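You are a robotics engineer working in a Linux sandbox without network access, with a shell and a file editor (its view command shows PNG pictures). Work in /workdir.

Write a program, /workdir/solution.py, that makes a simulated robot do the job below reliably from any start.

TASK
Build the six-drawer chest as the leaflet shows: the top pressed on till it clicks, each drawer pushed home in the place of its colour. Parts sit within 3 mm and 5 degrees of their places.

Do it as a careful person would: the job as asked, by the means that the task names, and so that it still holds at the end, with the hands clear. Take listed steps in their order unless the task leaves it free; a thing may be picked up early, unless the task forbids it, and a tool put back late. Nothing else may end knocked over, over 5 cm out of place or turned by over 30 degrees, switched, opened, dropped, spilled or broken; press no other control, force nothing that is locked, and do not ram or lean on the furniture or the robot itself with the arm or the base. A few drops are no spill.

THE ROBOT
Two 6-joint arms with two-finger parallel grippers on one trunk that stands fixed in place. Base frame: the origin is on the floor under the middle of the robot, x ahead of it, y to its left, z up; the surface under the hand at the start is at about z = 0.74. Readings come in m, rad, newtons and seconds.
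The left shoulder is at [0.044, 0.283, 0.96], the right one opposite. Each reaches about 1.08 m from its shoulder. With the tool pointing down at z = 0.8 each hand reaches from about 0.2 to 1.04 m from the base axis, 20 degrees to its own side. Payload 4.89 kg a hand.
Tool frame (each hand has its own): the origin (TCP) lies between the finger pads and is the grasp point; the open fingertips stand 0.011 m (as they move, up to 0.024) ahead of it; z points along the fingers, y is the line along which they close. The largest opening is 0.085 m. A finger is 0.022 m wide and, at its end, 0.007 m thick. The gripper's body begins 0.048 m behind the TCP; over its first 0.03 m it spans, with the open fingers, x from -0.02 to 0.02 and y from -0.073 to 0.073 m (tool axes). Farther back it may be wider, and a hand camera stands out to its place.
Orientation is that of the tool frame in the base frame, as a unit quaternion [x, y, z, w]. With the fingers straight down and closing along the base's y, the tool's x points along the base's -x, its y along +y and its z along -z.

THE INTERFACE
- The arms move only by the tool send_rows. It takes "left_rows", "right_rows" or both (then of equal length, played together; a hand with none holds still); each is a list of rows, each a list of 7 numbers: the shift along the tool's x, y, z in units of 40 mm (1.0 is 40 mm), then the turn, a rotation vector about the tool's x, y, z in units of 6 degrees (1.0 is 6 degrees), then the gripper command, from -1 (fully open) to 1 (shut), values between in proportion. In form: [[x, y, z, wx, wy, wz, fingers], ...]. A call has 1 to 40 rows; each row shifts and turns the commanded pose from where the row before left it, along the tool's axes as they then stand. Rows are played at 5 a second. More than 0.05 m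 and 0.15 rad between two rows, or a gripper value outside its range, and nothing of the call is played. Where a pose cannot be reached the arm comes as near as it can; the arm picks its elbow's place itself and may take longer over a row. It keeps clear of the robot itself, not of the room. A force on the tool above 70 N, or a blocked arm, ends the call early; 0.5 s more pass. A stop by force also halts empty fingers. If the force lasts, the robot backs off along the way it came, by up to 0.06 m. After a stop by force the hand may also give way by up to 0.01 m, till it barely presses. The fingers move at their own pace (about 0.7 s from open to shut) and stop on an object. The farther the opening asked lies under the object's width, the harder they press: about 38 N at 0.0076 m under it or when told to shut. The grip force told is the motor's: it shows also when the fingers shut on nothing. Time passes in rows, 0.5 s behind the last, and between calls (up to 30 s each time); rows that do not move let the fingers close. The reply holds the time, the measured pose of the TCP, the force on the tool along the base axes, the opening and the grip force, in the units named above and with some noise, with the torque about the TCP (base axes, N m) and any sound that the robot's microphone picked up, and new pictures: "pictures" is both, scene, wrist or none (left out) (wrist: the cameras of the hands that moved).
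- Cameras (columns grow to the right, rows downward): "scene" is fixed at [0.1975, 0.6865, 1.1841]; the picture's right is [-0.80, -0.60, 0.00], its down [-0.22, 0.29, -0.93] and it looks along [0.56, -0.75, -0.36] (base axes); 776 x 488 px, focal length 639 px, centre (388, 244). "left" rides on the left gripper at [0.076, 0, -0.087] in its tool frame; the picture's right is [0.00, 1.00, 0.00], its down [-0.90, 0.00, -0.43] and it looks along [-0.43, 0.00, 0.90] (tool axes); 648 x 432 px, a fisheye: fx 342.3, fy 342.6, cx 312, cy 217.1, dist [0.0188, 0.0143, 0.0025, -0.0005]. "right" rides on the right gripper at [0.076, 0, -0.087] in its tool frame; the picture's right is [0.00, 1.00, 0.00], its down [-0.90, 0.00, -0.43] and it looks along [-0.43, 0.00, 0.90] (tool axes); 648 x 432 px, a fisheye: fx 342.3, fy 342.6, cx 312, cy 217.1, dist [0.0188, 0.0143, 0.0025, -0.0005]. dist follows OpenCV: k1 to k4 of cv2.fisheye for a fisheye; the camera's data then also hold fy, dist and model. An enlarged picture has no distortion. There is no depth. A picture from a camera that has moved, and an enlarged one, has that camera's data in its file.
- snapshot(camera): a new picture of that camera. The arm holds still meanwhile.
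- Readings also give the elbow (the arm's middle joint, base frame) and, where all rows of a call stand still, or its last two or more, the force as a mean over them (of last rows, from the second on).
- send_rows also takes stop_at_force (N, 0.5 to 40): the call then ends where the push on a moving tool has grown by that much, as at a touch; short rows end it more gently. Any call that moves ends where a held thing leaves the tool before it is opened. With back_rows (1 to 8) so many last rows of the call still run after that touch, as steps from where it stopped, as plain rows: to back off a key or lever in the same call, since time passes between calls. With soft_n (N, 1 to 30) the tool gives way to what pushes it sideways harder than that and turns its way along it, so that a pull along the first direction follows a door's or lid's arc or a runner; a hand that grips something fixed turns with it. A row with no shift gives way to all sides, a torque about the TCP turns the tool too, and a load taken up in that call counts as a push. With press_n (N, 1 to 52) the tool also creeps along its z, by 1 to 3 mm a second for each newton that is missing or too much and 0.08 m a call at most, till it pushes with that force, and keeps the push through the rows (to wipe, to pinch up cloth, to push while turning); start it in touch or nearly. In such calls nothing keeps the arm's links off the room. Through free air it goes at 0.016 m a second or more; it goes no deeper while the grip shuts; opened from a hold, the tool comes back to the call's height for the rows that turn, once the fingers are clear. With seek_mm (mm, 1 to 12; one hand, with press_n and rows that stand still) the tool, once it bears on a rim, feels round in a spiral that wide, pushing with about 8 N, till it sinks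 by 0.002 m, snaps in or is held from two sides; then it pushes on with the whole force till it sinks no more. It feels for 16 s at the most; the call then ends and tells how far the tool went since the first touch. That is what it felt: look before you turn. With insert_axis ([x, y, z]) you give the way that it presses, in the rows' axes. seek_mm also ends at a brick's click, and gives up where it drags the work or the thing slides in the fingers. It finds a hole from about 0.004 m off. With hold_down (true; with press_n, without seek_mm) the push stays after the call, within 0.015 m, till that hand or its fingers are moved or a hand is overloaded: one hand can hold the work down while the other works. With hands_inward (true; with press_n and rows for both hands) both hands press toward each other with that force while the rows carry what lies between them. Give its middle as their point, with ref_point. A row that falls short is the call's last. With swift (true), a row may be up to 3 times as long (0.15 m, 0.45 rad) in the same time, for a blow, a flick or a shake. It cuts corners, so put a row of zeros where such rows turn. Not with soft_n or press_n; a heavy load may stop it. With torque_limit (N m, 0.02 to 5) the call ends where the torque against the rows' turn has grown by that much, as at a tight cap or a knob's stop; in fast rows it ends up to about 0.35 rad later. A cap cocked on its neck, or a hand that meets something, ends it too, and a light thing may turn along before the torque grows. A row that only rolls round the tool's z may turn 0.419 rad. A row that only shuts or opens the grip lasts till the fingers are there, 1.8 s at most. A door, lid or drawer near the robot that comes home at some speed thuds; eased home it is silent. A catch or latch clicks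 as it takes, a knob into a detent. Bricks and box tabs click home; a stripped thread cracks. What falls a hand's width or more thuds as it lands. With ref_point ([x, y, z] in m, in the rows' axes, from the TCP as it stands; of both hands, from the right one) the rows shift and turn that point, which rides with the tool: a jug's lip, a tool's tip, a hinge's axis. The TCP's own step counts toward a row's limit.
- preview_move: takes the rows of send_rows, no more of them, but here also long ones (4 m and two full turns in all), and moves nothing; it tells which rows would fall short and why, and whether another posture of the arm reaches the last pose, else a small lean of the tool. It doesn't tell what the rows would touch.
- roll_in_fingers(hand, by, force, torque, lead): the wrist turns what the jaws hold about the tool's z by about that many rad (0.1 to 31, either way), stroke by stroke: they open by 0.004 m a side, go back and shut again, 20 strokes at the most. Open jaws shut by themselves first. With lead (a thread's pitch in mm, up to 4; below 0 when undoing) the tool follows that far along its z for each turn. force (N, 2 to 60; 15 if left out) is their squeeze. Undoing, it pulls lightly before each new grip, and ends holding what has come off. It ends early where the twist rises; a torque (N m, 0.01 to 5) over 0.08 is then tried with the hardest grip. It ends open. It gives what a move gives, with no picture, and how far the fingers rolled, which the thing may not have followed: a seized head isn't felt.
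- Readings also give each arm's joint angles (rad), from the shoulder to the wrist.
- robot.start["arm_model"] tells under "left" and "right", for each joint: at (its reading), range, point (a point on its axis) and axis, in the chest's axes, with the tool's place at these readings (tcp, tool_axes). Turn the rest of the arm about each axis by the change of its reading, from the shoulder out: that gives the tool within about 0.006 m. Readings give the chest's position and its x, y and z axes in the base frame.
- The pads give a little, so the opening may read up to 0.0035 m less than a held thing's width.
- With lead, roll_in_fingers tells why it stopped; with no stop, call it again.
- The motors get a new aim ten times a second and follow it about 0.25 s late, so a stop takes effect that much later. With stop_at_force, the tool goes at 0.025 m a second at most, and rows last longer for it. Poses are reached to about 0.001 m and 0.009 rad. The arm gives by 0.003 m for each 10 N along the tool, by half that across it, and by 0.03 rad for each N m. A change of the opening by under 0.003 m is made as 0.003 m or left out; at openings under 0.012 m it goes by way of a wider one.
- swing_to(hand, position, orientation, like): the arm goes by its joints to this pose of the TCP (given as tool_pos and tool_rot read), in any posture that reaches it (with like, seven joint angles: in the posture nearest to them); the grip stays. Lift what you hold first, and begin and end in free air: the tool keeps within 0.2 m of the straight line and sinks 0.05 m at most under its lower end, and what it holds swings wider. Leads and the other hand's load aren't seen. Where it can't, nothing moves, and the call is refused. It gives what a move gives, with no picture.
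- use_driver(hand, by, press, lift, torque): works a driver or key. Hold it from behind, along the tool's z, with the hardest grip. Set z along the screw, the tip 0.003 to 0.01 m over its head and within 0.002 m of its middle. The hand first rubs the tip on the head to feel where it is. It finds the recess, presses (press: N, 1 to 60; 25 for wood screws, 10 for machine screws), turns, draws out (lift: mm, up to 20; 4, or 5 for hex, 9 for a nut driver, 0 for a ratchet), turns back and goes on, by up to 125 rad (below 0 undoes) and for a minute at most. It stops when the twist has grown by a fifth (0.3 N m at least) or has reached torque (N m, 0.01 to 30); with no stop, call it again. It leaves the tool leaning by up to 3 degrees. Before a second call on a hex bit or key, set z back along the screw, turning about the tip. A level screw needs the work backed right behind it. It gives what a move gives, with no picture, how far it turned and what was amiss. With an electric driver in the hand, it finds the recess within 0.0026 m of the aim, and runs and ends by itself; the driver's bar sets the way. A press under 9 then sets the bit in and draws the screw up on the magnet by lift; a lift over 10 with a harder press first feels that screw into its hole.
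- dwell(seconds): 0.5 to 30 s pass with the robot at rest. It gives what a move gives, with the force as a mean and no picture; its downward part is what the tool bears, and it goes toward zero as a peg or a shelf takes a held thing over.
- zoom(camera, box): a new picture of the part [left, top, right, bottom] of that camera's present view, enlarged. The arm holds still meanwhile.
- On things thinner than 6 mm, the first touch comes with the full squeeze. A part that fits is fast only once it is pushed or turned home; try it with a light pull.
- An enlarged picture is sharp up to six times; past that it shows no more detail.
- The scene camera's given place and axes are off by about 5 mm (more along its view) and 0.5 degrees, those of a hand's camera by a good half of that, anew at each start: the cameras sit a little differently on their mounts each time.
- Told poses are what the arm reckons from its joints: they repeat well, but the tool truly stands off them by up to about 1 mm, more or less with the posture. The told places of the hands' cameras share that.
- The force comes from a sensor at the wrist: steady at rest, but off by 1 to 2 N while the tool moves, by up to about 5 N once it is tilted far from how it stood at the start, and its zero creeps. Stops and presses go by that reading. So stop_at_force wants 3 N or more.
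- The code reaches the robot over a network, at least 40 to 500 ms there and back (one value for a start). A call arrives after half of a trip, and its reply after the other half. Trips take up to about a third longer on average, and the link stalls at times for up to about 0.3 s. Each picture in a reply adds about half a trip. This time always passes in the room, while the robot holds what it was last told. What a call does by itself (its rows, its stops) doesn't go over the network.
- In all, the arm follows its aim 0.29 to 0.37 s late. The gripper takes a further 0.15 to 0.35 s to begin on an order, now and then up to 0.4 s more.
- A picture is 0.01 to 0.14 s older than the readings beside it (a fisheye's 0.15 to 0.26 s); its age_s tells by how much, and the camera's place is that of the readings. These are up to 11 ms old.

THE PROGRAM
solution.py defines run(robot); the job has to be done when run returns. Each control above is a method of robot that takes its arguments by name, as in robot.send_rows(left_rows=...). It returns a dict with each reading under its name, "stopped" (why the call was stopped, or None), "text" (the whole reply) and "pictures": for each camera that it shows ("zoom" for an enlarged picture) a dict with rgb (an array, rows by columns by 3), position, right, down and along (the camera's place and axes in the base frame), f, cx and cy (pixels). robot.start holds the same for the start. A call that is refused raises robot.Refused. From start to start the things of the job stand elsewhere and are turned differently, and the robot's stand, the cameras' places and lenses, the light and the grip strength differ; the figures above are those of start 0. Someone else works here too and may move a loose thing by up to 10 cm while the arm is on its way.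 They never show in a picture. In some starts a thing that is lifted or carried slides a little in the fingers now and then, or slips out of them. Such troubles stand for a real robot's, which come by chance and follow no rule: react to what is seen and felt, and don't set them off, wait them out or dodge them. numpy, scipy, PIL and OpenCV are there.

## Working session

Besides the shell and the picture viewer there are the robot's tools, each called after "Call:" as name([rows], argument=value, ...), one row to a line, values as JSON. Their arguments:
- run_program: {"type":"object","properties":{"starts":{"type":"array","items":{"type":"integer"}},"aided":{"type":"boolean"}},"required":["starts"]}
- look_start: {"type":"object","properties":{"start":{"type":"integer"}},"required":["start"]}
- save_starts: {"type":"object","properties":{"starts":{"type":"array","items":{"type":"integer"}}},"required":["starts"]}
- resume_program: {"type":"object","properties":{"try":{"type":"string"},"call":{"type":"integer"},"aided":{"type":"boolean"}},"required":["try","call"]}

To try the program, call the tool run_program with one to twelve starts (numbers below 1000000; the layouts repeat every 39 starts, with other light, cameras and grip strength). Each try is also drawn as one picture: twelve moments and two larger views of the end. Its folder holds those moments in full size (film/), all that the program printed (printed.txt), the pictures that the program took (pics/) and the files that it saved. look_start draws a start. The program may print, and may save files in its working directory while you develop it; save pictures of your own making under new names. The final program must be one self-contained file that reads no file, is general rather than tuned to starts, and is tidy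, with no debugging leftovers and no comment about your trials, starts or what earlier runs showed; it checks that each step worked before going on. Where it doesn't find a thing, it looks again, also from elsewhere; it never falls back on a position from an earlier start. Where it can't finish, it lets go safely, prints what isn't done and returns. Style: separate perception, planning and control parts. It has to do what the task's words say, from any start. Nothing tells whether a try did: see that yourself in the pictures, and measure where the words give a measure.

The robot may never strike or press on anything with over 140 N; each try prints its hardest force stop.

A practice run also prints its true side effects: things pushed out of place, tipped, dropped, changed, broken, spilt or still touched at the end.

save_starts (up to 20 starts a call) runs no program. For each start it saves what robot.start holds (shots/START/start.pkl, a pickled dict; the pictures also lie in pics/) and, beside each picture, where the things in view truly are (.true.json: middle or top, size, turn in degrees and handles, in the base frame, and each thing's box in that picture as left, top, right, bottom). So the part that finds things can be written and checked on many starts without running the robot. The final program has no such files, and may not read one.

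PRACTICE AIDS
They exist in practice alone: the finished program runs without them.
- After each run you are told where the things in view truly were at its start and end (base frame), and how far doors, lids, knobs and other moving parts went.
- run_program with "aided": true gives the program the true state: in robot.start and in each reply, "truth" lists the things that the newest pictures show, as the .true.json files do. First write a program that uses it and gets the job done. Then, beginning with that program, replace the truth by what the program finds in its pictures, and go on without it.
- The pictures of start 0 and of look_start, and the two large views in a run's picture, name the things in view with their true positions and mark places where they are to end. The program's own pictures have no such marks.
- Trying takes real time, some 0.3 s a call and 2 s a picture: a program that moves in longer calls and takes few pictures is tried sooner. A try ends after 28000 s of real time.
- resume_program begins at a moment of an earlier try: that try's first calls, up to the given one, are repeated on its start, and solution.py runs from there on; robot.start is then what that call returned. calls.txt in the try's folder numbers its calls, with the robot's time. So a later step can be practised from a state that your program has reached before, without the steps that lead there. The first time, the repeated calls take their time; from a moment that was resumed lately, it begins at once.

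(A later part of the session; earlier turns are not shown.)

```bash
cd /workdir; cat src/p6_handle.py src/p7_build.py
```

```text
class Handler:
    """Takes parts up, measures them in the fingers, passes them from hand to hand and puts them down.

    A hold is a pair of an arm and a grip.
    """

    def __init__(self, cell):
        self.cell, self.scene = cell, cell.scene
        self.tried = set()          # grips that have had their turn on a fallen part

    def room(self, arm, tool, opening, part):
        """How clear the arm would be of the scene, but for the part, and of the other arm at its home."""
        boxes, other = arm.boxes(tool, opening), self.cell.other(arm)
        return min(boxes.clearance(self.scene.obstacles(part)), boxes.clearance(self.scene.walls) - 14,
                   boxes.clearance(other.boxes(self.cell.home(other))) - 35)

    def ease_at(self, arm, part, tools, opening):
        """How easily the arm can work on the part at the tool poses; negative if it cannot."""
        ease = min(6, *(arm.reach.spare(tool) / 8 for tool in tools))
        for tool in tools:
            if ease > 0:
                ease = min(ease, self.room(arm, tool, opening, part) - 1)
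        return ease

    def ease(self, arm, part, grip, places):
        """How easily the arm can take the part by this grip and bring it to the places."""
        ease = self.ease_at(arm, part, [part.pose @ tool for tool in grip.approach(0, 18, 36, HOVER)], grip.opening)
        if ease > 0 and self.room(arm, part.pose @ grip.tool, grip.width, part) < 0:
            return -1.0
        return min(ease, self.ease_at(arm, part, [place @ grip.tool for place in places], grip.width + 10)) if ease > 0 else ease

    def easiest(self, parts, grips, places):
        """The arm, part and grip that suit best, or None; of equals, the nearest part and the arm on its side."""
        def merit(arm, part, grip):
            distance = np.linalg.norm(offset(self.scene.frame.pose, part.pose)[0])
            liking = 1 + 0.02 * (arm is self.cell.nearer_arm(part.centre)) - distance / 5000
            return liking * grip.merit * self.ease(arm, part, grip, [lifted[part], *places])

        lifted = {part: self.scene.lifted_free(part) for part in parts}
        ways = list(itertools.product(self.cell.arms.values(), parts, grips))
        merits = [merit(*way) for way in ways]
        debug_print("  eases", np.round(merits, 1).tolist() if len(merits) < 20 else max(merits))  # DBG
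        return ways[np.argmax(merits)] if ways and max(merits) > 0 else None

    def goals(self, part, grips, places):
        """The holds that can bring the part to the places; each maps to its grip and the half turn that it allows for."""
        return {(arm, grip.turned(symmetry)): (grip, symmetry)
                for symmetry, grip, arm in itertools.product(part.shape.symmetries, grips, self.cell.arms.values())
                if self.ease_at(arm, part, [place @ grip.tool for place in places], grip.width + 10) > 0}

    def meeting(self, part, *holds):
        """A pose of the part over the board, as low as may be, where two holds can have it at once; else None."""
        def clear(place):
            tools = [[place @ tool for tool in grip.approach(0, HOVER)] for _, grip in holds]
            if any(arm.reach.spare(tool) < 15 for (arm, _), pair in zip(holds, tools) for tool in pair):
                return False
            links = [Boxes.joined(map(arm.reach.boxes, pair)) for (arm, _), pair in zip(holds, tools)]
            hands = [grip.swept.at(place) for _, grip in holds]
            return (Boxes.joined([*links, *hands, part.shape.hull.at(place)]).clearance(self.scene.obstacles(part), 25) > 20
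                    and all(links[i].clearance(Boxes.joined([links[1 - i], hands[1 - i]]), 35) > 30 for i in (0, 1)))

        (left, left_grip), (right, right_grip) = sorted(holds, key=lambda hold: -hold[0].side)
        if left is right or left_grip.swept.clearance(right_grip.swept, 15) < 12:
            return None
        x = self.scene.frame.pose[0, 3] - 160
        places = (shift(x, 0, self.scene.board_height + height) @ rotation @ pose(-part.shape.centre)
                  for rotation in meeting_turns(left_grip, right_grip) for height in (130, 180, 230))
        return next(filter(clear, places), None)

    def relay(self, part, firsts, goals):
        """The shortest chain of holds that passes the part from one of the firsts to one of the goals; else None."""
        chains = [[goal] for goal in goals]
        for _ in range(3):
            for first, chain in itertools.product(firsts, chains):
                if self.meeting(part, first, chain[0]) is not None:
                    return [first, *chain]
            longer = ([(self.cell.other(chain[0][0]), grip), *chain] for grip in all_grips(part.shape)[::5] for chain in chains[:6])
            chains = list(itertools.islice((chain for chain in longer if self.meeting(part, *chain[:2]) is not None), 40))
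        return None

    def take(self, parts, grips, places):
        """Takes up one of the parts by one of the grips, such that it can be brought to the places; gives the arm or None."""
        way = self.easiest(parts, grips, places)
        if way:
            self.pick(*way)
        return way and way[0]

    def take_and_pass(self, parts, grips, places):
        """The same, where a part has to be taken some other way first and passed from hand to hand."""
        for least_ease, part in itertools.product((2, 0), parts):
            goals, lifted = self.goals(part, grips, places), self.scene.lifted_free(part)
            firsts = ((arm, grip) for grip in all_grips(part.shape) for arm in self.cell.arms.values()
                      if grip not in self.tried and self.ease(arm, part, grip, [lifted]) > least_ease)
            chain = goals and self.relay(part, list(itertools.islice(firsts, 40)), goals)
            if chain:
                debug_print("  chain", [(arm.hand, describe(grip.tool), grip.width) for arm, grip in chain])  # DBG
                arm, grip = chain[0]
                if not self.scene.rests_level(part):
                    self.tried.add(grip)
                self.pick(arm, part, grip)
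                return self.pass_on(arm, goals)
        return None

    def move_drawer(self, drawers, places):
        """Puts one of the drawers at the first of the places that a hand can bring it to; gives it, or None."""
        across, by_wall = drawer_grips()
        for take, grips in ((self.take, across), (self.take, by_wall), (self.take_and_pass, across[::5])):
            by_relay = take == self.take_and_pass
            able = drawers if by_relay else [drawer for drawer in drawers if self.easiest([drawer], grips, [])]
            for place in places[:3 if by_relay else None] if able else ():
                arm = take(able, grips, [place, shift(z=HOVER) @ place])
                if arm:
                    drawer = arm.held
                    self.put_down(arm, place)
                    return drawer
        return None

    def still_there(self, arm, part):
        """Looks at a resting part once more; tells whether it is where it was thought to be."""
        view, others = self.cell.look(arm, part.hull.corners()), self.scene.without(part)
        seen = Body(part.shape, part.pose)
        rating = fit_resting(seen, [view], others, least=0.1)
        debug_print("  still there", part.name, round(rating, 2), describe(inverse(part.pose) @ seen.pose))  # DBG
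        debug_draw("there " + part.name, [view], [seen], others)  # DBG
        if rating >= FOUND:
            if len(part.shape.marks):
                right_way_round(seen, [view], others)
            part.pose = seen.pose
        return rating >= FOUND

    def close_in(self, arm, part, grip):
        """From a little way off, goes in and grips the part."""
        outside, goal = (part.pose @ tool for tool in grip.approach(HOVER, 0))
        arm.move(outside)
        met = arm.feel(goal, force=6, step=5)
        if met and np.linalg.norm(offset(arm.tool, goal)[0]) < 3:
            met = arm.feel(pose(1.5 * unit(outside[:3, 3] - goal[:3, 3])) @ arm.aim, force=6, step=1)
        if met or not arm.grasp(part, grip):
            arm.move(outside, step=15)
            raise Trouble(f"the {arm.hand} hand {'met something on its way to' if met else 'did not close on'} the {part.name}")

    def pick(self, arm, part, grip):
        """Grips a part and lifts it; one that has fallen is drawn out by feel."""
        cell, planned, level = self.cell, part.pose, self.scene.rests_level(part)
        cell.park(cell.other(arm))
        arm.set_opening(grip.opening)
        cell.travel(arm, part.pose @ grip.approach(HOVER)[0])
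        if level and not (self.still_there(arm, part) and np.linalg.norm(offset(planned, part.pose)[0]) < 10):
            raise Trouble(f"the {part.name} is no longer where it was")
        lift = self.scene.lifted_free(part) @ inverse(part.pose)
        self.close_in(arm, part, grip)
        if level:
            arm.move(lift @ arm.aim, step=12)
        elif arm.feel(lift @ arm.aim, force=10, step=5):
            self.release(arm)
            raise Trouble(f"the {part.name} is caught where it lies")
        if not self.measure(arm, part.hull.corners()) and arm.opening < 0.5:
            arm.let_go(grip.opening)
            part.pose = arm.taken_from
            raise Trouble(f"the {part.name} did not come up with the fingers")

    def release(self, arm, opening=None, away=None):
        """Lets go and backs off, by default just as the hand closed in."""
        away = HOVER * arm.held.pose[:3, :3] @ arm.grip.outward if away is None else away
        arm.let_go(opening or arm.grip.opening)
        arm.move(pose(away) @ arm.aim, step=15)

    def pass_on(self, arm, goals):
        """Passes the held part from hand to hand till one of the goals has it; gives that arm."""
        part = arm.held
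        for _ in range(4):
            arm = self.hand_over(arm, goals)
            if (arm, arm.grip) in goals:
                arm.grip, symmetry = goals[arm, arm.grip]
                part.pose = part.pose @ symmetry
                arm.hold(part)
                return arm
        raise Trouble(f"the {part.name} does not come into a grip that suits")

    def hand_over(self, giver, goals):
        """Holds the part out, measures it there, and lets the other hand take it on its way to the goals; gives that arm."""
        def hold_out():
            chain = self.relay(part, [(giver, giver.present_grip())], goals)
            if not chain:
                raise Trouble(f"the other hand cannot take the {part.name} as it sits in the fingers")
            debug_print("  hold out", [(arm.hand, describe(grip.tool), grip.width) for arm, grip in chain], describe(self.meeting(part, *chain[:2])))  # DBG
            cell.travel(giver, giver.tool_for(self.meeting(part, *chain[:2])))
            return chain[1][1]

        cell, part, taker = self.cell, giver.held, self.cell.other(giver)
        taker.set_opening(hold_out().opening)
        cell.go_to_view(taker, part.centre, 300, *facing_view(part, giver.boxes(), giver.side))
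        self.gauge(giver, part.hull.corners(), taker)
        grip = hold_out()
        taker.set_opening(grip.opening)
        cell.travel(taker, part.pose @ grip.approach(HOVER)[0])
        self.close_in(taker, part, grip)
        taker.taken_from = giver.taken_from
        self.release(giver)
        cell.park(giver)
        return taker

    def lower(self, arm, place):
        """Brings the held part from above to a place near the board, feeling for what may have come to lie there."""
        above = arm.tool_for(shift(z=max(self.scene.board_height + 48 - place[2, 3], 0)) @ place)
        self.cell.travel(arm, above)
        if arm.feel(arm.tool_for(place), force=5, step=5):
            arm.move(above, step=15)
            raise Trouble(f"the {arm.held.name} met something on its way down")

    def put_down(self, arm, place):
        """Sets the held part on a place where it rests level."""
        part = arm.held
        self.lower(arm, shift(z=RACK_HEIGHT + 6) @ place)
        self.measure(arm, part.hull.corners())
        arm.settle(shift(z=RACK_HEIGHT + 4) @ place, part.shape.inner[[0, -1]], (1, 0.5, 1.5))
        arm.feel(shift(z=place[2, 3] - 1 - part.pose[2, 3]) @ arm.aim, force=4, step=3)
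        self.release(arm)
        part.pose = shift(*part.pose[:2, 3], place[2, 3]) @ turn(z=heading(part.pose))

    def lay_down(self, arm):
        """Sets the held part on a free spot of the board, as flat as the hand can bring it there."""
        part = arm.held
        for place in self.scene.laying_places(part, arm.in_hand):
            tools = [arm.tool_for(shift(z=z) @ place) for z in (0, HOVER)]
            if self.ease_at(arm, part, tools, arm.grip.opening) > 0:
                self.cell.travel(arm, tools[1])
                arm.feel(shift(z=-2) @ tools[0], force=4, step=3)
                return self.release(arm)
        raise Trouble(f"there is no room to lay the {part.name} down")

    def put_back(self, arm):
        """Returns the held part to a resting place, by way of the other hand if need be."""
        part = arm.held
        ways_down = [[place, shift(z=HOVER) @ place] for place in self.scene.resting_places(part, arm.taken_from)]
        for places in ways_down:
            if self.ease_at(arm, part, [*map(arm.tool_for, places)], arm.grip.opening) > -0.5:
                return self.put_down(arm, places[0])
        for places in ways_down:
            goals = self.goals(part, FETCHING_GRIPS[part.shape], places)
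            if goals:
                return self.put_down(self.pass_on(arm, goals), places[0])
        raise Trouble(f"there is no place to put the {part.name} back")

    def gauge(self, arm, points, helper=None, places=()):
        """Measures the held part, and checks that, as it sits in the fingers, it can be brought to the places."""
        part = arm.held
        if not self.measure(arm, points, helper):
            raise Trouble(f"the {part.name} is not seen where the fingers should have it")
        for tool in map(arm.tool_for, places):
            if arm.reach.spare(tool) < -Reach.SLACK / 2 or self.room(arm, tool, arm.opening, part) < 0:
                raise Trouble(f"the {part.name} sits askew in the fingers")

    def measure(self, arm, points, helper=None):
        """Measures the held part against the chest, in pictures of the given points; tells whether it was seen."""
        part, scene, chest = arm.held, self.scene, self.scene.chest()
        views = [self.cell.look(each, points) for each in (arm, helper) if each]
        seen = Body(part.shape, part.pose)
        rating = fit_held(seen, arm.tool, arm.grip.outward, chest, views, scene.loose(part))
        debug_print("  gauge", part.name, round(rating, 2), "moved", describe(inverse(part.pose) @ seen.pose), "frame", describe(chest.pose))  # DBG
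        debug_print("        part in frame", describe(inverse(chest.pose) @ seen.pose))  # DBG
        debug_draw("gauge " + part.name, views, [seen, chest], scene.loose(part))  # DBG
< truncated lines 263-264 >
...me(chest.pose)
            part.pose = seen.pose
            arm.hold(part)
        return rating >= FOUND
class Builder:
    """Carries out the steps of the leaflet."""

    ATTEMPTS = 6

    def __init__(self, robot):
        self.cell = Cell(robot)
        self.scene, self.survey, self.handler = self.cell.scene, Survey(self.cell), Handler(self.cell)
        self.done = {}              # for each finished step's title, the arm and the part
        self.clicks_before_top = 0

    def at(self, relative):
        return self.scene.frame.pose @ relative

    def carry_out(self, step):
        """Builds one part in, or checks one that was built in before.

        After trouble it frees the hands, looks at all parts afresh and tries again.
        """
        arm, part = self.done.pop(step.title, (None, None))
        for attempt in range(self.ATTEMPTS):
            try:
                if attempt:
                    self.stand_down()
                if part is None or part.seat is None:
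                    if attempt:
                        checkpoint(self.cell, "stood down")  # DBG
                        self.survey.find_parts()
                        checkpoint(self.cell, "surveyed again")  # DBG
                    arm, part = self.set_in(step)
                self.bring_home(arm, part, step)
                self.done[step.title] = arm, part
                return
            except Trouble as trouble:
                print(f"{step.title}: {trouble}")
                debug_print("TROUBLE", trouble)  # DBG
                if STOP_AT_TROUBLE: raise  # DBG
        raise Trouble(f"{step.title} did not go in")

    def set_in(self, step):
        """Fetches a part and leaves it in or on its place; gives the arm and the part."""
        insert = {TOP: self.insert_top, SHELF: self.feed_in, DRAWER: self.feed_in}.get(step.shape, self.insert_plate)
        arm = self.fetch(step)
        part = arm.held
        checkpoint(self.cell, "fetched")  # DBG
        try:
            insert(arm, step)
        except Lost as lost:
            if np.linalg.norm(offset(self.at(step.seat), lost.last_pose)[0]) > 125:
                raise
            print(f"{step.title}: {lost} at its place")
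            part.pose = lost.last_pose
            self.handler.release(arm, away=70 * step.outward)
        return arm, part

    def stand_down(self):
        """Puts down what a hand holds, and brings both hands away from the work."""
        arms = self.cell.arms.values()
        for arm in arms:
            if arm.held:
                try:
                    self.handler.put_back(arm)
                except Trouble as trouble:
                    print(f"On putting a part back: {trouble}")
        for arm in arms:
            if arm.held:
                self.handler.lay_down(arm)
        for arm in arms:
            self.cell.park(arm)

    def withdraw(self):
        """Ends with empty hands, clear of the work; a hand that cannot put its part down lets go where it is."""
        for attempt in range(3):
            try:
                for arm in self.cell.arms.values():
                    if arm.held and attempt == 2:
                        self.handler.release(arm)
                return self.stand_down()
            except Trouble as trouble:
                print(f"On withdrawing: {trouble}")

    def fetch(self, step):
        """Takes up a part for the step, one that has fallen first, so that it can be carried in; gives the arm.

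        A drawer that no hand can take the right way round is first put down in front of the chest.
        """
        scene, handler = self.scene, self.handler
        parts = [part for part in scene.loose() if step.suits(part)]
        if not parts:
            raise Trouble("the part for it is not to be seen")
        if step.shape in (SHELF, DRAWER):
            parts = self.clear_lane(step) or parts
        grips, places = BUILDING_GRIPS[step.shape], [self.at(step.seat) @ place for place in way_in(step)]
        for level in (False, True):
            group = [part for part in parts if scene.rests_level(part) == level]
            arm = handler.take(group, grips, places)
            if not arm and group and step.shape is DRAWER:
                drawer = handler.move_drawer(group, scene.free_places([*map(self.at, TURNING_PLACES)], group))
                arm = drawer and handler.take([drawer], grips, places)
            arm = arm or handler.take_and_pass(group, grips, places)
            if arm:
                return arm
        raise Trouble("no hand can take the part where it lies and bring it to its place")

    def clear_lane(self, step):
        """Moves aside the drawers that lie in front of the step's opening, but for one that is to go in there."""
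        space = lane(step).at(self.scene.frame.pose)
        blocking = [part for part in self.scene.loose() if part.shape is DRAWER and part.hull.clearance(space) < 0]
        wanted = [part for part in blocking if step.suits(part)][:1]
        for drawer in blocking:
            if drawer not in wanted:
                places = self.scene.free_places([*map(self.at, SPARE_PLACES)], [drawer], space)
                if not self.handler.move_drawer([drawer], places):
                    raise Trouble(f"no hand can move the {drawer.name} out of the way")
        return wanted

    def insert_plate(self, arm, step):
        part, handler, seat = arm.held, self.handler, step.seat
        self.thread(arm, seat, [self.at(seat) @ place for place in way_in(step)])
        # The fingers cannot follow the back sheet quite to the floor; it slides down the last bit by itself.
        lowest = -1.5 if step.shape is UPRIGHT else next(
            (z for z in range(40) if handler.room(arm, arm.tool_for(self.at(seat) @ shift(z=z)), 14, part) > 1.5), 40)
        met = arm.feel(arm.tool_for(self.at(seat) @ shift(z=lowest)), force=8, step=5)
        debug_print("  down", lowest, met, describe(inverse(self.at(seat)) @ part.pose), arm.force)  # DBG
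        handler.release(arm, arm.grip.width + 12, (0, 0, 40))

    def thread(self, arm, seat, places):
        """Threads the held plate into its two grooves, one corner after the other."""
        part, helper = arm.held, self.cell.other(arm)
        half = part.shape.solid.halves[:, 0].max()
        corners = np.array([(-half, 0, 0), (half, 0, 0)])
        hand_end = np.sign(arm.grip.tool[0, 3] - 1)
        tilt = np.degrees(1.75 / half)

        def entering(along, aside, height, tilt):
            """The plate over the grooves, with the corner under the hand lower than the other."""
            return (self.at(seat) @ shift(-hand_end * along, aside, POST_TOP - FLOOR + height)
                    @ about((hand_end * half, 0, 0), turn(y=hand_end * tilt)))

        self.cell.travel(arm, arm.tool_for(entering(0, 0, 18, tilt)))
        across = -helper.side * (80 if part.shape is UPRIGHT else 40)
        self.cell.go_to_view(helper, entering(0, 0, 30, 0)[:3, 3], 300, across, 40)
        region = transform(entering(0, 0, 0, 0), grid((-half - 15, half + 15), (-15, 15), (-30, 125)))
        self.handler.gauge(arm, region, helper, places)
        for aside in (0, 0, 0.4, -0.4, 0.8, -0.8):
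            arm.move(arm.tool_for(entering(0.7, aside, 4, tilt)), step=10)
            self.handler.gauge(arm, region, helper, places)
            arm.settle(entering(0.7, aside, 3, tilt), corners, (0.4, 0.25, 0.6))
            stages = ((0.7, -4.5, tilt), (-0.7, -4.5, tilt), (-0.3, -7, 0), (0, -20, 0))
            met = arm.feel(*(arm.tool_for(entering(along, aside, height, lean)) for along, height, lean in stages), force=3.5, step=1)
            debug_print("  threaded", not met, transform(inverse(entering(0, 0, 0, 0)) @ part.pose, corners).round(2).tolist(), arm.force)  # DBG
            if not met:
                return
            arm.move(shift(z=entering(0, 0, 8, 0)[2, 3] - part.pose[2, 3]) @ arm.aim, step=4)
            self.handler.gauge(arm, region, helper, places)
        raise Trouble(f"the {part.name} does not go into its grooves")

    def insert_top(self, arm, step):
        """Lowers the top onto its two pins."""
        part, helper = arm.held, self.cell.other(arm)
        holes = grid((-57.3,), (-65.8, 65.8), (0,))
        region = transform(self.at(step.seat), grid((-65, 65), (-85, 85), (-50, 25)))
        self.cell.travel(arm, arm.tool_for(self.at(step.seat) @ shift(z=24)))
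        self.cell.go_to_view(helper, self.at(step.seat)[:3, 3], 300, -80 * helper.side, 40)
        self.clicks_before_top = self.cell.clicks
        for x, y in ((0, 0), (0, 0), (0.6, 0), (-0.6, 0), (0, 0.6), (0, -0.6)):
            self.handler.gauge(arm, region, helper, [self.at(step.seat)])
            arm.settle(self.at(step.seat) @ shift(x, y, 11), holes, (0.5, 0.5, 1))
            arm.feel(arm.tool_for(self.at(step.seat) @ shift(x, y, -2)), force=5, step=1)
            debug_print("  down", describe(inverse(self.at(step.seat)) @ part.pose), arm.force)  # DBG
            self.handler.gauge(arm, region, helper)
            if np.abs(transform(inverse(self.at(step.seat)) @ part.pose, holes) - holes).max() < 3:
                return self.handler.release(arm, away=(0, 0, 40))
            arm.move(shift(z=15) @ arm.aim, step=5)
        raise Trouble("the top does not go onto its pins")

    def feed_in(self, arm, step):
        """Feeds a shelf or a drawer into its opening, as far as the fingers can follow."""
        part = arm.held
        start, ready, *inward = feeding_path(step)
        region = transform(self.at(step.seat), grid((-110, 0), (-60, 60), (-12, 75)))
        self.handler.lower(arm, self.at(step.seat) @ start)
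        for aside, higher in ((0, 0), (0, 0), (0, 1), (0, -1), (0.8, 0), (-0.8, 0)):
            self.handler.gauge(arm, region, places=[self.at(step.seat) @ place for place in way_in(step)])
            opening = self.at(step.seat) @ shift(0, aside, higher)
            arm.settle(opening @ ready, grid((0, 112), (0,), (0,)), (1, 0.5, 0.7))
            met = arm.feel(*(arm.tool_for(opening @ place) for place in inward), force=4, step=3)
            debug_print("  slid", met, describe(inverse(self.at(step.seat)) @ part.pose), arm.force)  # DBG
            if not met:
                arm.feel(shift(z=0.3 - inward[-1][2, 3] - higher) @ arm.aim, force=3, step=2)
                return self.handler.release(arm, away=(-70, 0, 10))
            arm.move(shift(x=(opening @ start)[0, 3] - part.pose[0, 3]) @ arm.aim, step=5)
        raise Trouble(f"the {part.name} does not go into its opening")

    def standing_out(self, arm, part, step):
        """Looks how far a part stands out of its seat; zero where it is home."""
        scene, seat = self.scene, self.at(step.seat)
        expected = float(np.clip(offset(seat, part.pose)[0] @ step.outward, 0, 70))
        distances = [0 if part.shape is BACK else expected, *range(0, 72, 8)]
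        outer_end = part.shape.outer_edges(step.outward, 45)[:, :3]
        region = np.vstack([transform(seat @ pose(out * step.outward), outer_end) for out in (-25, expected + 25)])
        self.cell.park(self.cell.other(arm))
        for yaw, pitch in ((-20 * arm.side, 20), (0, 35), (20 * arm.side, 20), (-45 * arm.side, 35)):
            self.cell.go_to_view(arm, region.mean(0), 260, yaw, pitch)
            chest, seen = scene.chest(part), Body(part.shape, seat)
            views = [self.cell.look(arm, region)]
            there = fit_inserted(seen, step.seat, step.outward, distances, chest, views, scene.loose(part))
            distance, angle = offset(chest.pose @ step.seat, seen.pose)
            out = distance @ step.outward
            debug_print("  seat", part.name, float(there), describe(inverse(chest.pose @ step.seat) @ seen.pose), "frame", describe(chest.pose))  # DBG
            debug_draw("seat " + part.name, views, [seen, chest], scene.loose(part))  # DBG
            if there and np.linalg.norm(distance - out * step.outward) < 4 and np.linalg.norm(angle) < 4:
                out *= out > step.tolerance
                part.seat = step.seat @ pose(out * step.outward)
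                scene.move_frame(chest.pose)
                return out
        part.seat = None
        raise Trouble(f"the {part.name} is not seen in its place")

    def top_clicked(self):
        return self.cell.clicks > self.clicks_before_top

    def bring_home(self, arm, part, step):
        """Pushes a part till it is seen to sit in its place, and the top till it clicks as well."""
        for attempt in range(4):
            out = self.standing_out(arm, part, step)
            if not out and (part.shape is not TOP or self.top_clicked()):
                return
            self.push(arm, part, step, out, attempt)
        raise Trouble(f"the {part.name} does not go home")

    def push(self, arm, part, step, out, attempt):
        """Pushes a part home with the shut fingers, harder at each attempt."""
        def tool(distance):
            return self.at(step.seat) @ pose(distance * step.outward) @ touch

        touch = max(pushing_poses(part.shape), key=lambda each: round(min(
            self.handler.ease_at(arm, part, [self.at(step.seat) @ pose(distance * step.outward) @ each
                                             for distance in (0, out + 20)], 0), 2), 1))
        arm.set_opening(0)
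        self.cell.travel(arm, tool(out + 20))
        arm.feel(tool(3), force=5 + 3 * attempt, step=4)
        met = arm.feel(tool(-0.7), force=4 + 3 * attempt, step=1)
        debug_print("  pushed", met, (inverse(self.at(step.seat)) @ arm.tool @ inverse(touch))[:3, 3].round(1), arm.force)  # DBG
        if part.shape is TOP and not self.top_clicked():
            arm.press((0, 0, -15 - 4 * attempt), force=40)
        part.pose = self.at(step.seat)
        arm.move(tool(55), step=15)
        arm.set_opening(68)


def run(robot):
    robot = debug_robot(robot)  # DBG
    builder = Builder(robot)
    steps = []
    if STATE: builder.survey.run = lambda: restore(builder, STATE)  # DBG
    try:
        builder.survey.run()
        checkpoint(builder.cell, "surveyed")  # DBG
        steps = leaflet_steps(builder.scene.colours)
        # Work on one drawer may shift another, so they are all gone over a second time.
        for step in steps + [step for step in steps if step.shape is DRAWER]:
            if step.title in builder.done and len(builder.done) < 15: continue  # DBG
            debug_print("STEP", step.title, step.colour)  # DBG
            builder.carry_out(step)
            checkpoint(builder.cell, "placed")  # DBG
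    except Trouble as trouble:
        print(f"Stopping: {trouble}")
        if STOP_AT_TROUBLE: raise  # DBG
    builder.withdraw()
    left_over = [step.title for step in steps if step.title not in builder.done] if steps else ["the whole chest"]
    print(f"Not done: {', '.join(left_over)}" if left_over else "The chest is built.")
```

```bash
cd /workdir; cat src/p4_control.py; cat dev/plan_all.sh dev/t_plan.py dev/fake.py; cat dev/build.py
```

```text
# ======================================================================================
# Control
# ======================================================================================

class Arm:
    """One arm with its gripper and camera."""

    GIVE = 0.4                      # how far the arm has yielded when a light touch has stopped it

    def __init__(self, robot, hand):
        self.robot, self.hand = robot, hand
        self.side = 1 if hand == "left" else -1
        self.reach = Reach(robot.start["arm_model"][hand], robot.start["chest position"])
        self.clicks = 0             # how many were heard during this arm's moves
        self._read(robot.start)
        self.aim = self.tool        # the commanded pose, from which the next row starts
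        self.command = -1.0
        self.camera = Camera(robot, hand, self.tool)
        self.held = None
        self.in_hand = None         # the held part's pose relative to the tool
        self.grip = None
        self.taken_from = None      # where the held part rested
        self.dice = np.random.default_rng(1)

    def _read(self, reply):
        def value(name):
            return np.asarray(reply[f"{self.hand}_{name}"], float)

        self.tool = pose(1000 * value("tool_pos"), Rotation.from_quat(value("tool_rot")).as_matrix())
        self.force = value("mean force" if f"{self.hand}_mean force" in reply else "ft_force")
        self.opening = float(np.clip(1000 * value("finger_gap"), 0, FULL_OPENING))
        self.clicks += any(sound in reply["text"].partition("heard:")[2] for sound in ("snap", "click"))

    def hold(self, body):
        self.held, self.in_hand = body, inverse(self.tool) @ body.pose

    def tool_for(self, part_pose):
        """The tool pose that puts the held part there."""
        return part_pose @ inverse(self.in_hand)

    def present_grip(self):
        """The grip as the held part now sits in the fingers."""
        return self.grip.turned(inverse(self.grip.tool @ self.in_hand))

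    def boxes(self, tool=None, opening=None):
        tool = self.tool if tool is None else tool
        gripper = gripper_boxes(self.opening if opening is None else opening)
        return Boxes.joined([gripper.at(tool), self.reach.boxes(tool)])

    def _send(self, rows, aim, **options):
        """Plays rows that end at aim; gives the reason if the robot stopped them."""
        try:
            reply = self.robot.send_rows(**{f"{self.hand}_rows": rows}, pictures="none", **options)
        except self.robot.Refused as refusal:
            raise Trouble(f"a move of the {self.hand} arm was refused: {refusal}") from refusal
        self._read(reply)
        self.aim = self.tool if reply["stopped"] else aim
        debug_reply(self, reply)  # DBG
        if self.held:
            self.held.pose = self.tool @ self.in_hand
            too_thin_to_tell = self.grip.width < 7
            if "left the tool" in reply["text"] if too_thin_to_tell else self.opening < self.grip.width - 5:
                part, self.held = self.held, None
                part.pose = self.taken_from
                raise Lost(part.name, self.hand, self.tool @ self.in_hand)
        return reply["stopped"]

    def _play(self, poses, **options):
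        for start in range(0, len(poses), 40):
            tools = [self.aim, *poses[start:start + 40]]
            steps = np.array([np.concatenate(offset(*pair)) for pair in zip(tools, tools[1:])])
            steps = np.where(np.abs(steps) < 1e-6, 0, steps / (40, 40, 40, 6, 6, 6))
            stopped = self._send([[*step, self.command] for step in steps.tolist()], tools[-1], **options)
            if stopped:
                return stopped
        return None

    def _path(self, corners, step, angle_step, pause):
        poses = [self.aim]
        for corner in corners:
            poses += self.reach.between(poses[-1], corner, step, angle_step) + [corner] * pause
        return poses[1:] + poses[-1:] * (2 - pause)

    def move(self, *corners, step=None):
        """Goes through free air along straight lines."""
        step = step or (30 if self.held else 45)
        stopped = self._play(self._path(corners, step, min(step / 5, 8), 1))
        if stopped:
            raise Trouble(f"the {self.hand} arm was stopped: {stopped}")
        distance, angle = offset(self.aim, self.tool)
        if np.linalg.norm(distance) > 10:
            self.aim = self.tool
            raise Trouble(f"the {self.hand} arm fell short by {np.linalg.norm(distance):.0f} mm")
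        # Each landing scatters a little; only the part of the error that lasts is taken into the aim.
        share = 1.0 if np.linalg.norm(distance) > 1.5 or np.linalg.norm(angle) > 0.7 else 0.25
        self.aim = self.aim @ pose(share * distance) @ turn(*share * angle)

    def feel(self, *corners, force, step):
        """Goes along straight lines till it meets something; tells whether it did."""
        return bool(self._play(self._path(corners, step, max(step / 3, 0.4), 0), stop_at_force=force))

    def press(self, way, force):
        """Aims so far into what the tool touches, then eases off again."""
        start = self.aim
        self.feel(pose(way) @ start, force=force, step=2)
        self._play(self._path([start], 5, 1, 0))

    def settle(self, part_pose, points, tolerance, tries=10):
        """Brings points of the held part to within tolerance (its own axes) of where part_pose has them.

        The joints stick, so that small corrections do nothing: the arm steps off and lands afresh.
        """
        for attempt in range(tries):
            if attempt:
                signs = self.dice.choice((-1, 1), 3)
                aside = self.tool_for(part_pose @ shift(-1.5, 1.5 * signs[0], 1.5)) @ turn(*0.5 * signs)
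                self.move(aside, self.tool_for(part_pose), step=10)
            else:
                self.move(self.tool_for(part_pose), step=10)
            error = transform(inverse(part_pose) @ self.held.pose, points) - points
            if (np.abs(error) <= np.multiply(tolerance, 1 + 0.1 * attempt)).all():
                break
        debug_print("  settled after", attempt + 1, error.round(2).tolist())  # DBG

    def set_opening(self, opening):
        self.command = float(np.clip(1 - 2 * opening / FULL_OPENING, -1, 1))
        self._send([[0.0] * 6 + [self.command]], self.aim)

    def grasp(self, part, grip):
        """Shuts the fingers; tells whether they have the part between them."""
        self.set_opening(0)
        if abs(self.opening - grip.width + 1) > 4:
            self.set_opening(grip.opening)
            return False
        self.grip, self.taken_from = grip, part.pose
        part.pose = squared(part.pose, self.tool, grip)
        self.hold(part)
        return True

    def let_go(self, opening):
        self.held = None
        self.set_opening(opening)
cd /workdir; (python3 dev/t_plan.py 0 1 2 3 4 5 6 7 8 9 > /tmp/a.txt 2>&1 & python3 dev/t_plan.py 10 11 12 13 14 15 16 17 18 19 > /tmp/b.txt 2>&1; wait); cat /tmp/a.txt /tmp/b.txt | cut -c1-260
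"""dry run of the build on true scenes, with a kinematic robot and no pictures"""
exec(open('/workdir/dev/fake.py').read())
import traceback
def debug_reply(*a): pass
def debug_draw(*a): pass
def checkpoint(*a): pass
LOG=[]; STOP_AT_TROUBLE=True
def debug_print(*a): LOG.append(' '.join(map(str,a)))
Handler.still_there=lambda s,a,p: True
Handler.measure=lambda s,*a,**k: True
def so(s,arm,part,step):
    out=float(offset(s.at(step.seat),part.pose)[0]@step.outward)
    if part.seat is None and part.shape in (UPRIGHT,BACK): out=10.
    out*=out>2
    s.cell.go_to_view(arm,part.centre+np.array((-45,0,0))*np.abs(step.outward[0]),260,-20*arm.side,20)
    part.seat=step.seat@pose(out*step.outward*(out>2)); s.scene.move_frame(s.scene.frame.pose); return out
Builder.standing_out=so
Arm.press=lambda s,*a,**k: setattr(s,"clicks",s.clicks+1)
def grasp(self,part,grip):
    self.command=1-2*grip.width/FULL_OPENING; self.set_opening(grip.width); self.grip=grip; self.taken_from=part.pose; self.hold(part); return True
Arm.grasp=grasp
_md=Handler.move_drawer
def md(s,*a):
    p=_md(s,*a); NOTE.append(p and 'moved(%.0f,%.0f)'%tuple((p.centre-s.scene.frame.pose[:3,3])[:2])); return p
Handler.move_drawer=md
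_ho=Handler.hand_over
def ho(s,g,goals):
    NOTE.append('%s>'%g.hand[0]); return _ho(s,g,goals)
Handler.hand_over=ho
_dt=detour
def detour(*a,**k):
    r=_dt(*a,**k); NOTE.append('detour%s'%(r and len(r))); return r
def dry(start, change=None):
    global NOTE
    t=time.time(); r=FakeRobot(start); b=Builder(r); cell=b.cell; sc=true_scene(start); NOTE=[]
    if sc.frame is None: sc.frame=Body(FRAME,pose(np.mean([p.pose[:3,3] for p in sc.parts if p.shape is UPRIGHT],0)-(34,222,0)))
    sc.colours=[['yellow','blue'],['blue','red'],['red','yellow']]; sc.surveyed=True; sc.datum=sc.frame.pose
    sc.leaflet=LEAFLET.at(sc.frame.pose@shift(176,-220,24)); sc.note_homes()
    if change: change(sc)
    cell.scene=b.scene=b.handler.scene=sc
    try:
        for step in leaflet_steps(sc.colours):
            LOG.clear(); b.carry_out(step)
        [b.carry_out(s) for s in leaflet_steps(sc.colours)[9:]]; b.stand_down()
        print(start,len(sc.parts),'ok',round(r.t),'s',round(time.time()-t),NOTE,flush=True); return True
    except Trouble as e:
        print(start,len(sc.parts),'FAIL',step.title,e,NOTE,[l for l in LOG if 'ease' in l][:3],flush=True)
if __name__=='__main__' and 'NO_MAIN' not in globals():
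    for start in map(int,sys.argv[1:] or range(20)): dry(start)
"""a kinematic stand-in for the robot, for checking plans offline"""
exec(open('/workdir/dev/lib.py').read())
class FakeRobot:
    class Refused(Exception): pass
    def __init__(s, start):
        s.start=pickle.load(open(f'/workdir/shots/{start}/start.pkl','rb')); s.n=0; s.t=0; s.last=s.start
        s.T={h:pose(1000*np.array(s.start[h+'_tool_pos']),Rotation.from_quat(s.start[h+'_tool_rot']).as_matrix()) for h in('left','right')}; s.g={'left':-1,'right':-1}
    def snapshot(s,camera): return s.start
    def send_rows(s,pictures=None,**k):
        s.n+=1
        for h in s.T:
            for r in k.get(h+'_rows',[]):
                assert np.linalg.norm(r[:3])*40<=50 and np.linalg.norm(r[3:6])*6<=8.59, r
                s.T[h]=s.T[h]@pose(np.array(r[:3])*40)@turn(*np.array(r[3:6])*6); s.g[h]=r[6]; s.t+=.2
        s.t+=.7; o=dict(stopped=None,text='time:',time=s.t)
        for h,T in s.T.items(): o.update({h+'_tool_pos':T[:3,3]/1000,h+'_tool_rot':Rotation.from_matrix(T[:3,:3]).as_quat(),h+'_ft_force':[0,0,0],h+'_ft_torque':[0,0,0],h+'_finger_gap':.0426*(1-s.g[h])})
        return o
def true_scene(start):
    th={}
    for t in json.load(open(f'/workdir/shots/{start}/pics/000_scene.true.json'))['things']: th[tuple(t['centre'])]=t
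    for c in('left','right'):
        for t in json.load(open(f'/workdir/shots/{start}/pics/000_{c}.true.json'))['things']: th[tuple(t['centre'])]=t
    sc=Scene()
    for t in th.values():
        n=t['name']; x,y,_=np.array(t['centre'])*1000; yaw=t['yaw']
        T=shift(x,y,752)@turn(z=yaw+90)
        if 'frame' in n: sc.frame=Body(FRAME,T)
        elif 'upright' in n: sc.parts.append(Body(UPRIGHT,T))
        elif 'back' in n: sc.parts.append(Body(BACK,T@turn(z=-90)))
        elif 'shelf' in n: sc.parts.append(Body(SHELF,T@shift(-57,0,12)))
        elif 'top' in n: sc.parts.append(Body(TOP,T))
        elif 'drawer' in n: sc.parts.append(Body(DRAWER,T@shift(-47,0,0),n.split()[1]))
    return sc
"""build.py [final] [state=PATH] [extra=FILE]: assembles solution.py from src/"""
import sys, glob, base64, re
args = dict(a.split('=') if '=' in a else (a, 1) for a in sys.argv[1:])
text = '\n\n'.join(open(f).read().rstrip('\n') + '\n' for f in sorted(glob.glob('/workdir/src/p[0-9]_*.py')))
if 'final' in args:
    text = ''.join(l for l in text.splitlines(True) if not l.rstrip().endswith('# DBG'))
else:
    text += '\n\n' + open('/workdir/src/dbg.py').read()
    if 'state' in args:
        text += '\nSTATE = _pickle.loads(_b64.b64decode(%r))\n' % base64.b64encode(open(args['state'], 'rb').read())
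    if 'v' in args: text += '\nVERBOSE[0] = True\n'
    if 'stop' in args: text += '\nSTOP_AT_TROUBLE = True\n'
    if 'extra' in args: text += '\n' + open(args['extra']).read()
compile(text, 'solution.py', 'exec')
open('/workdir/solution.py', 'w').write(text); print(len(text.splitlines()), 'lines')
```

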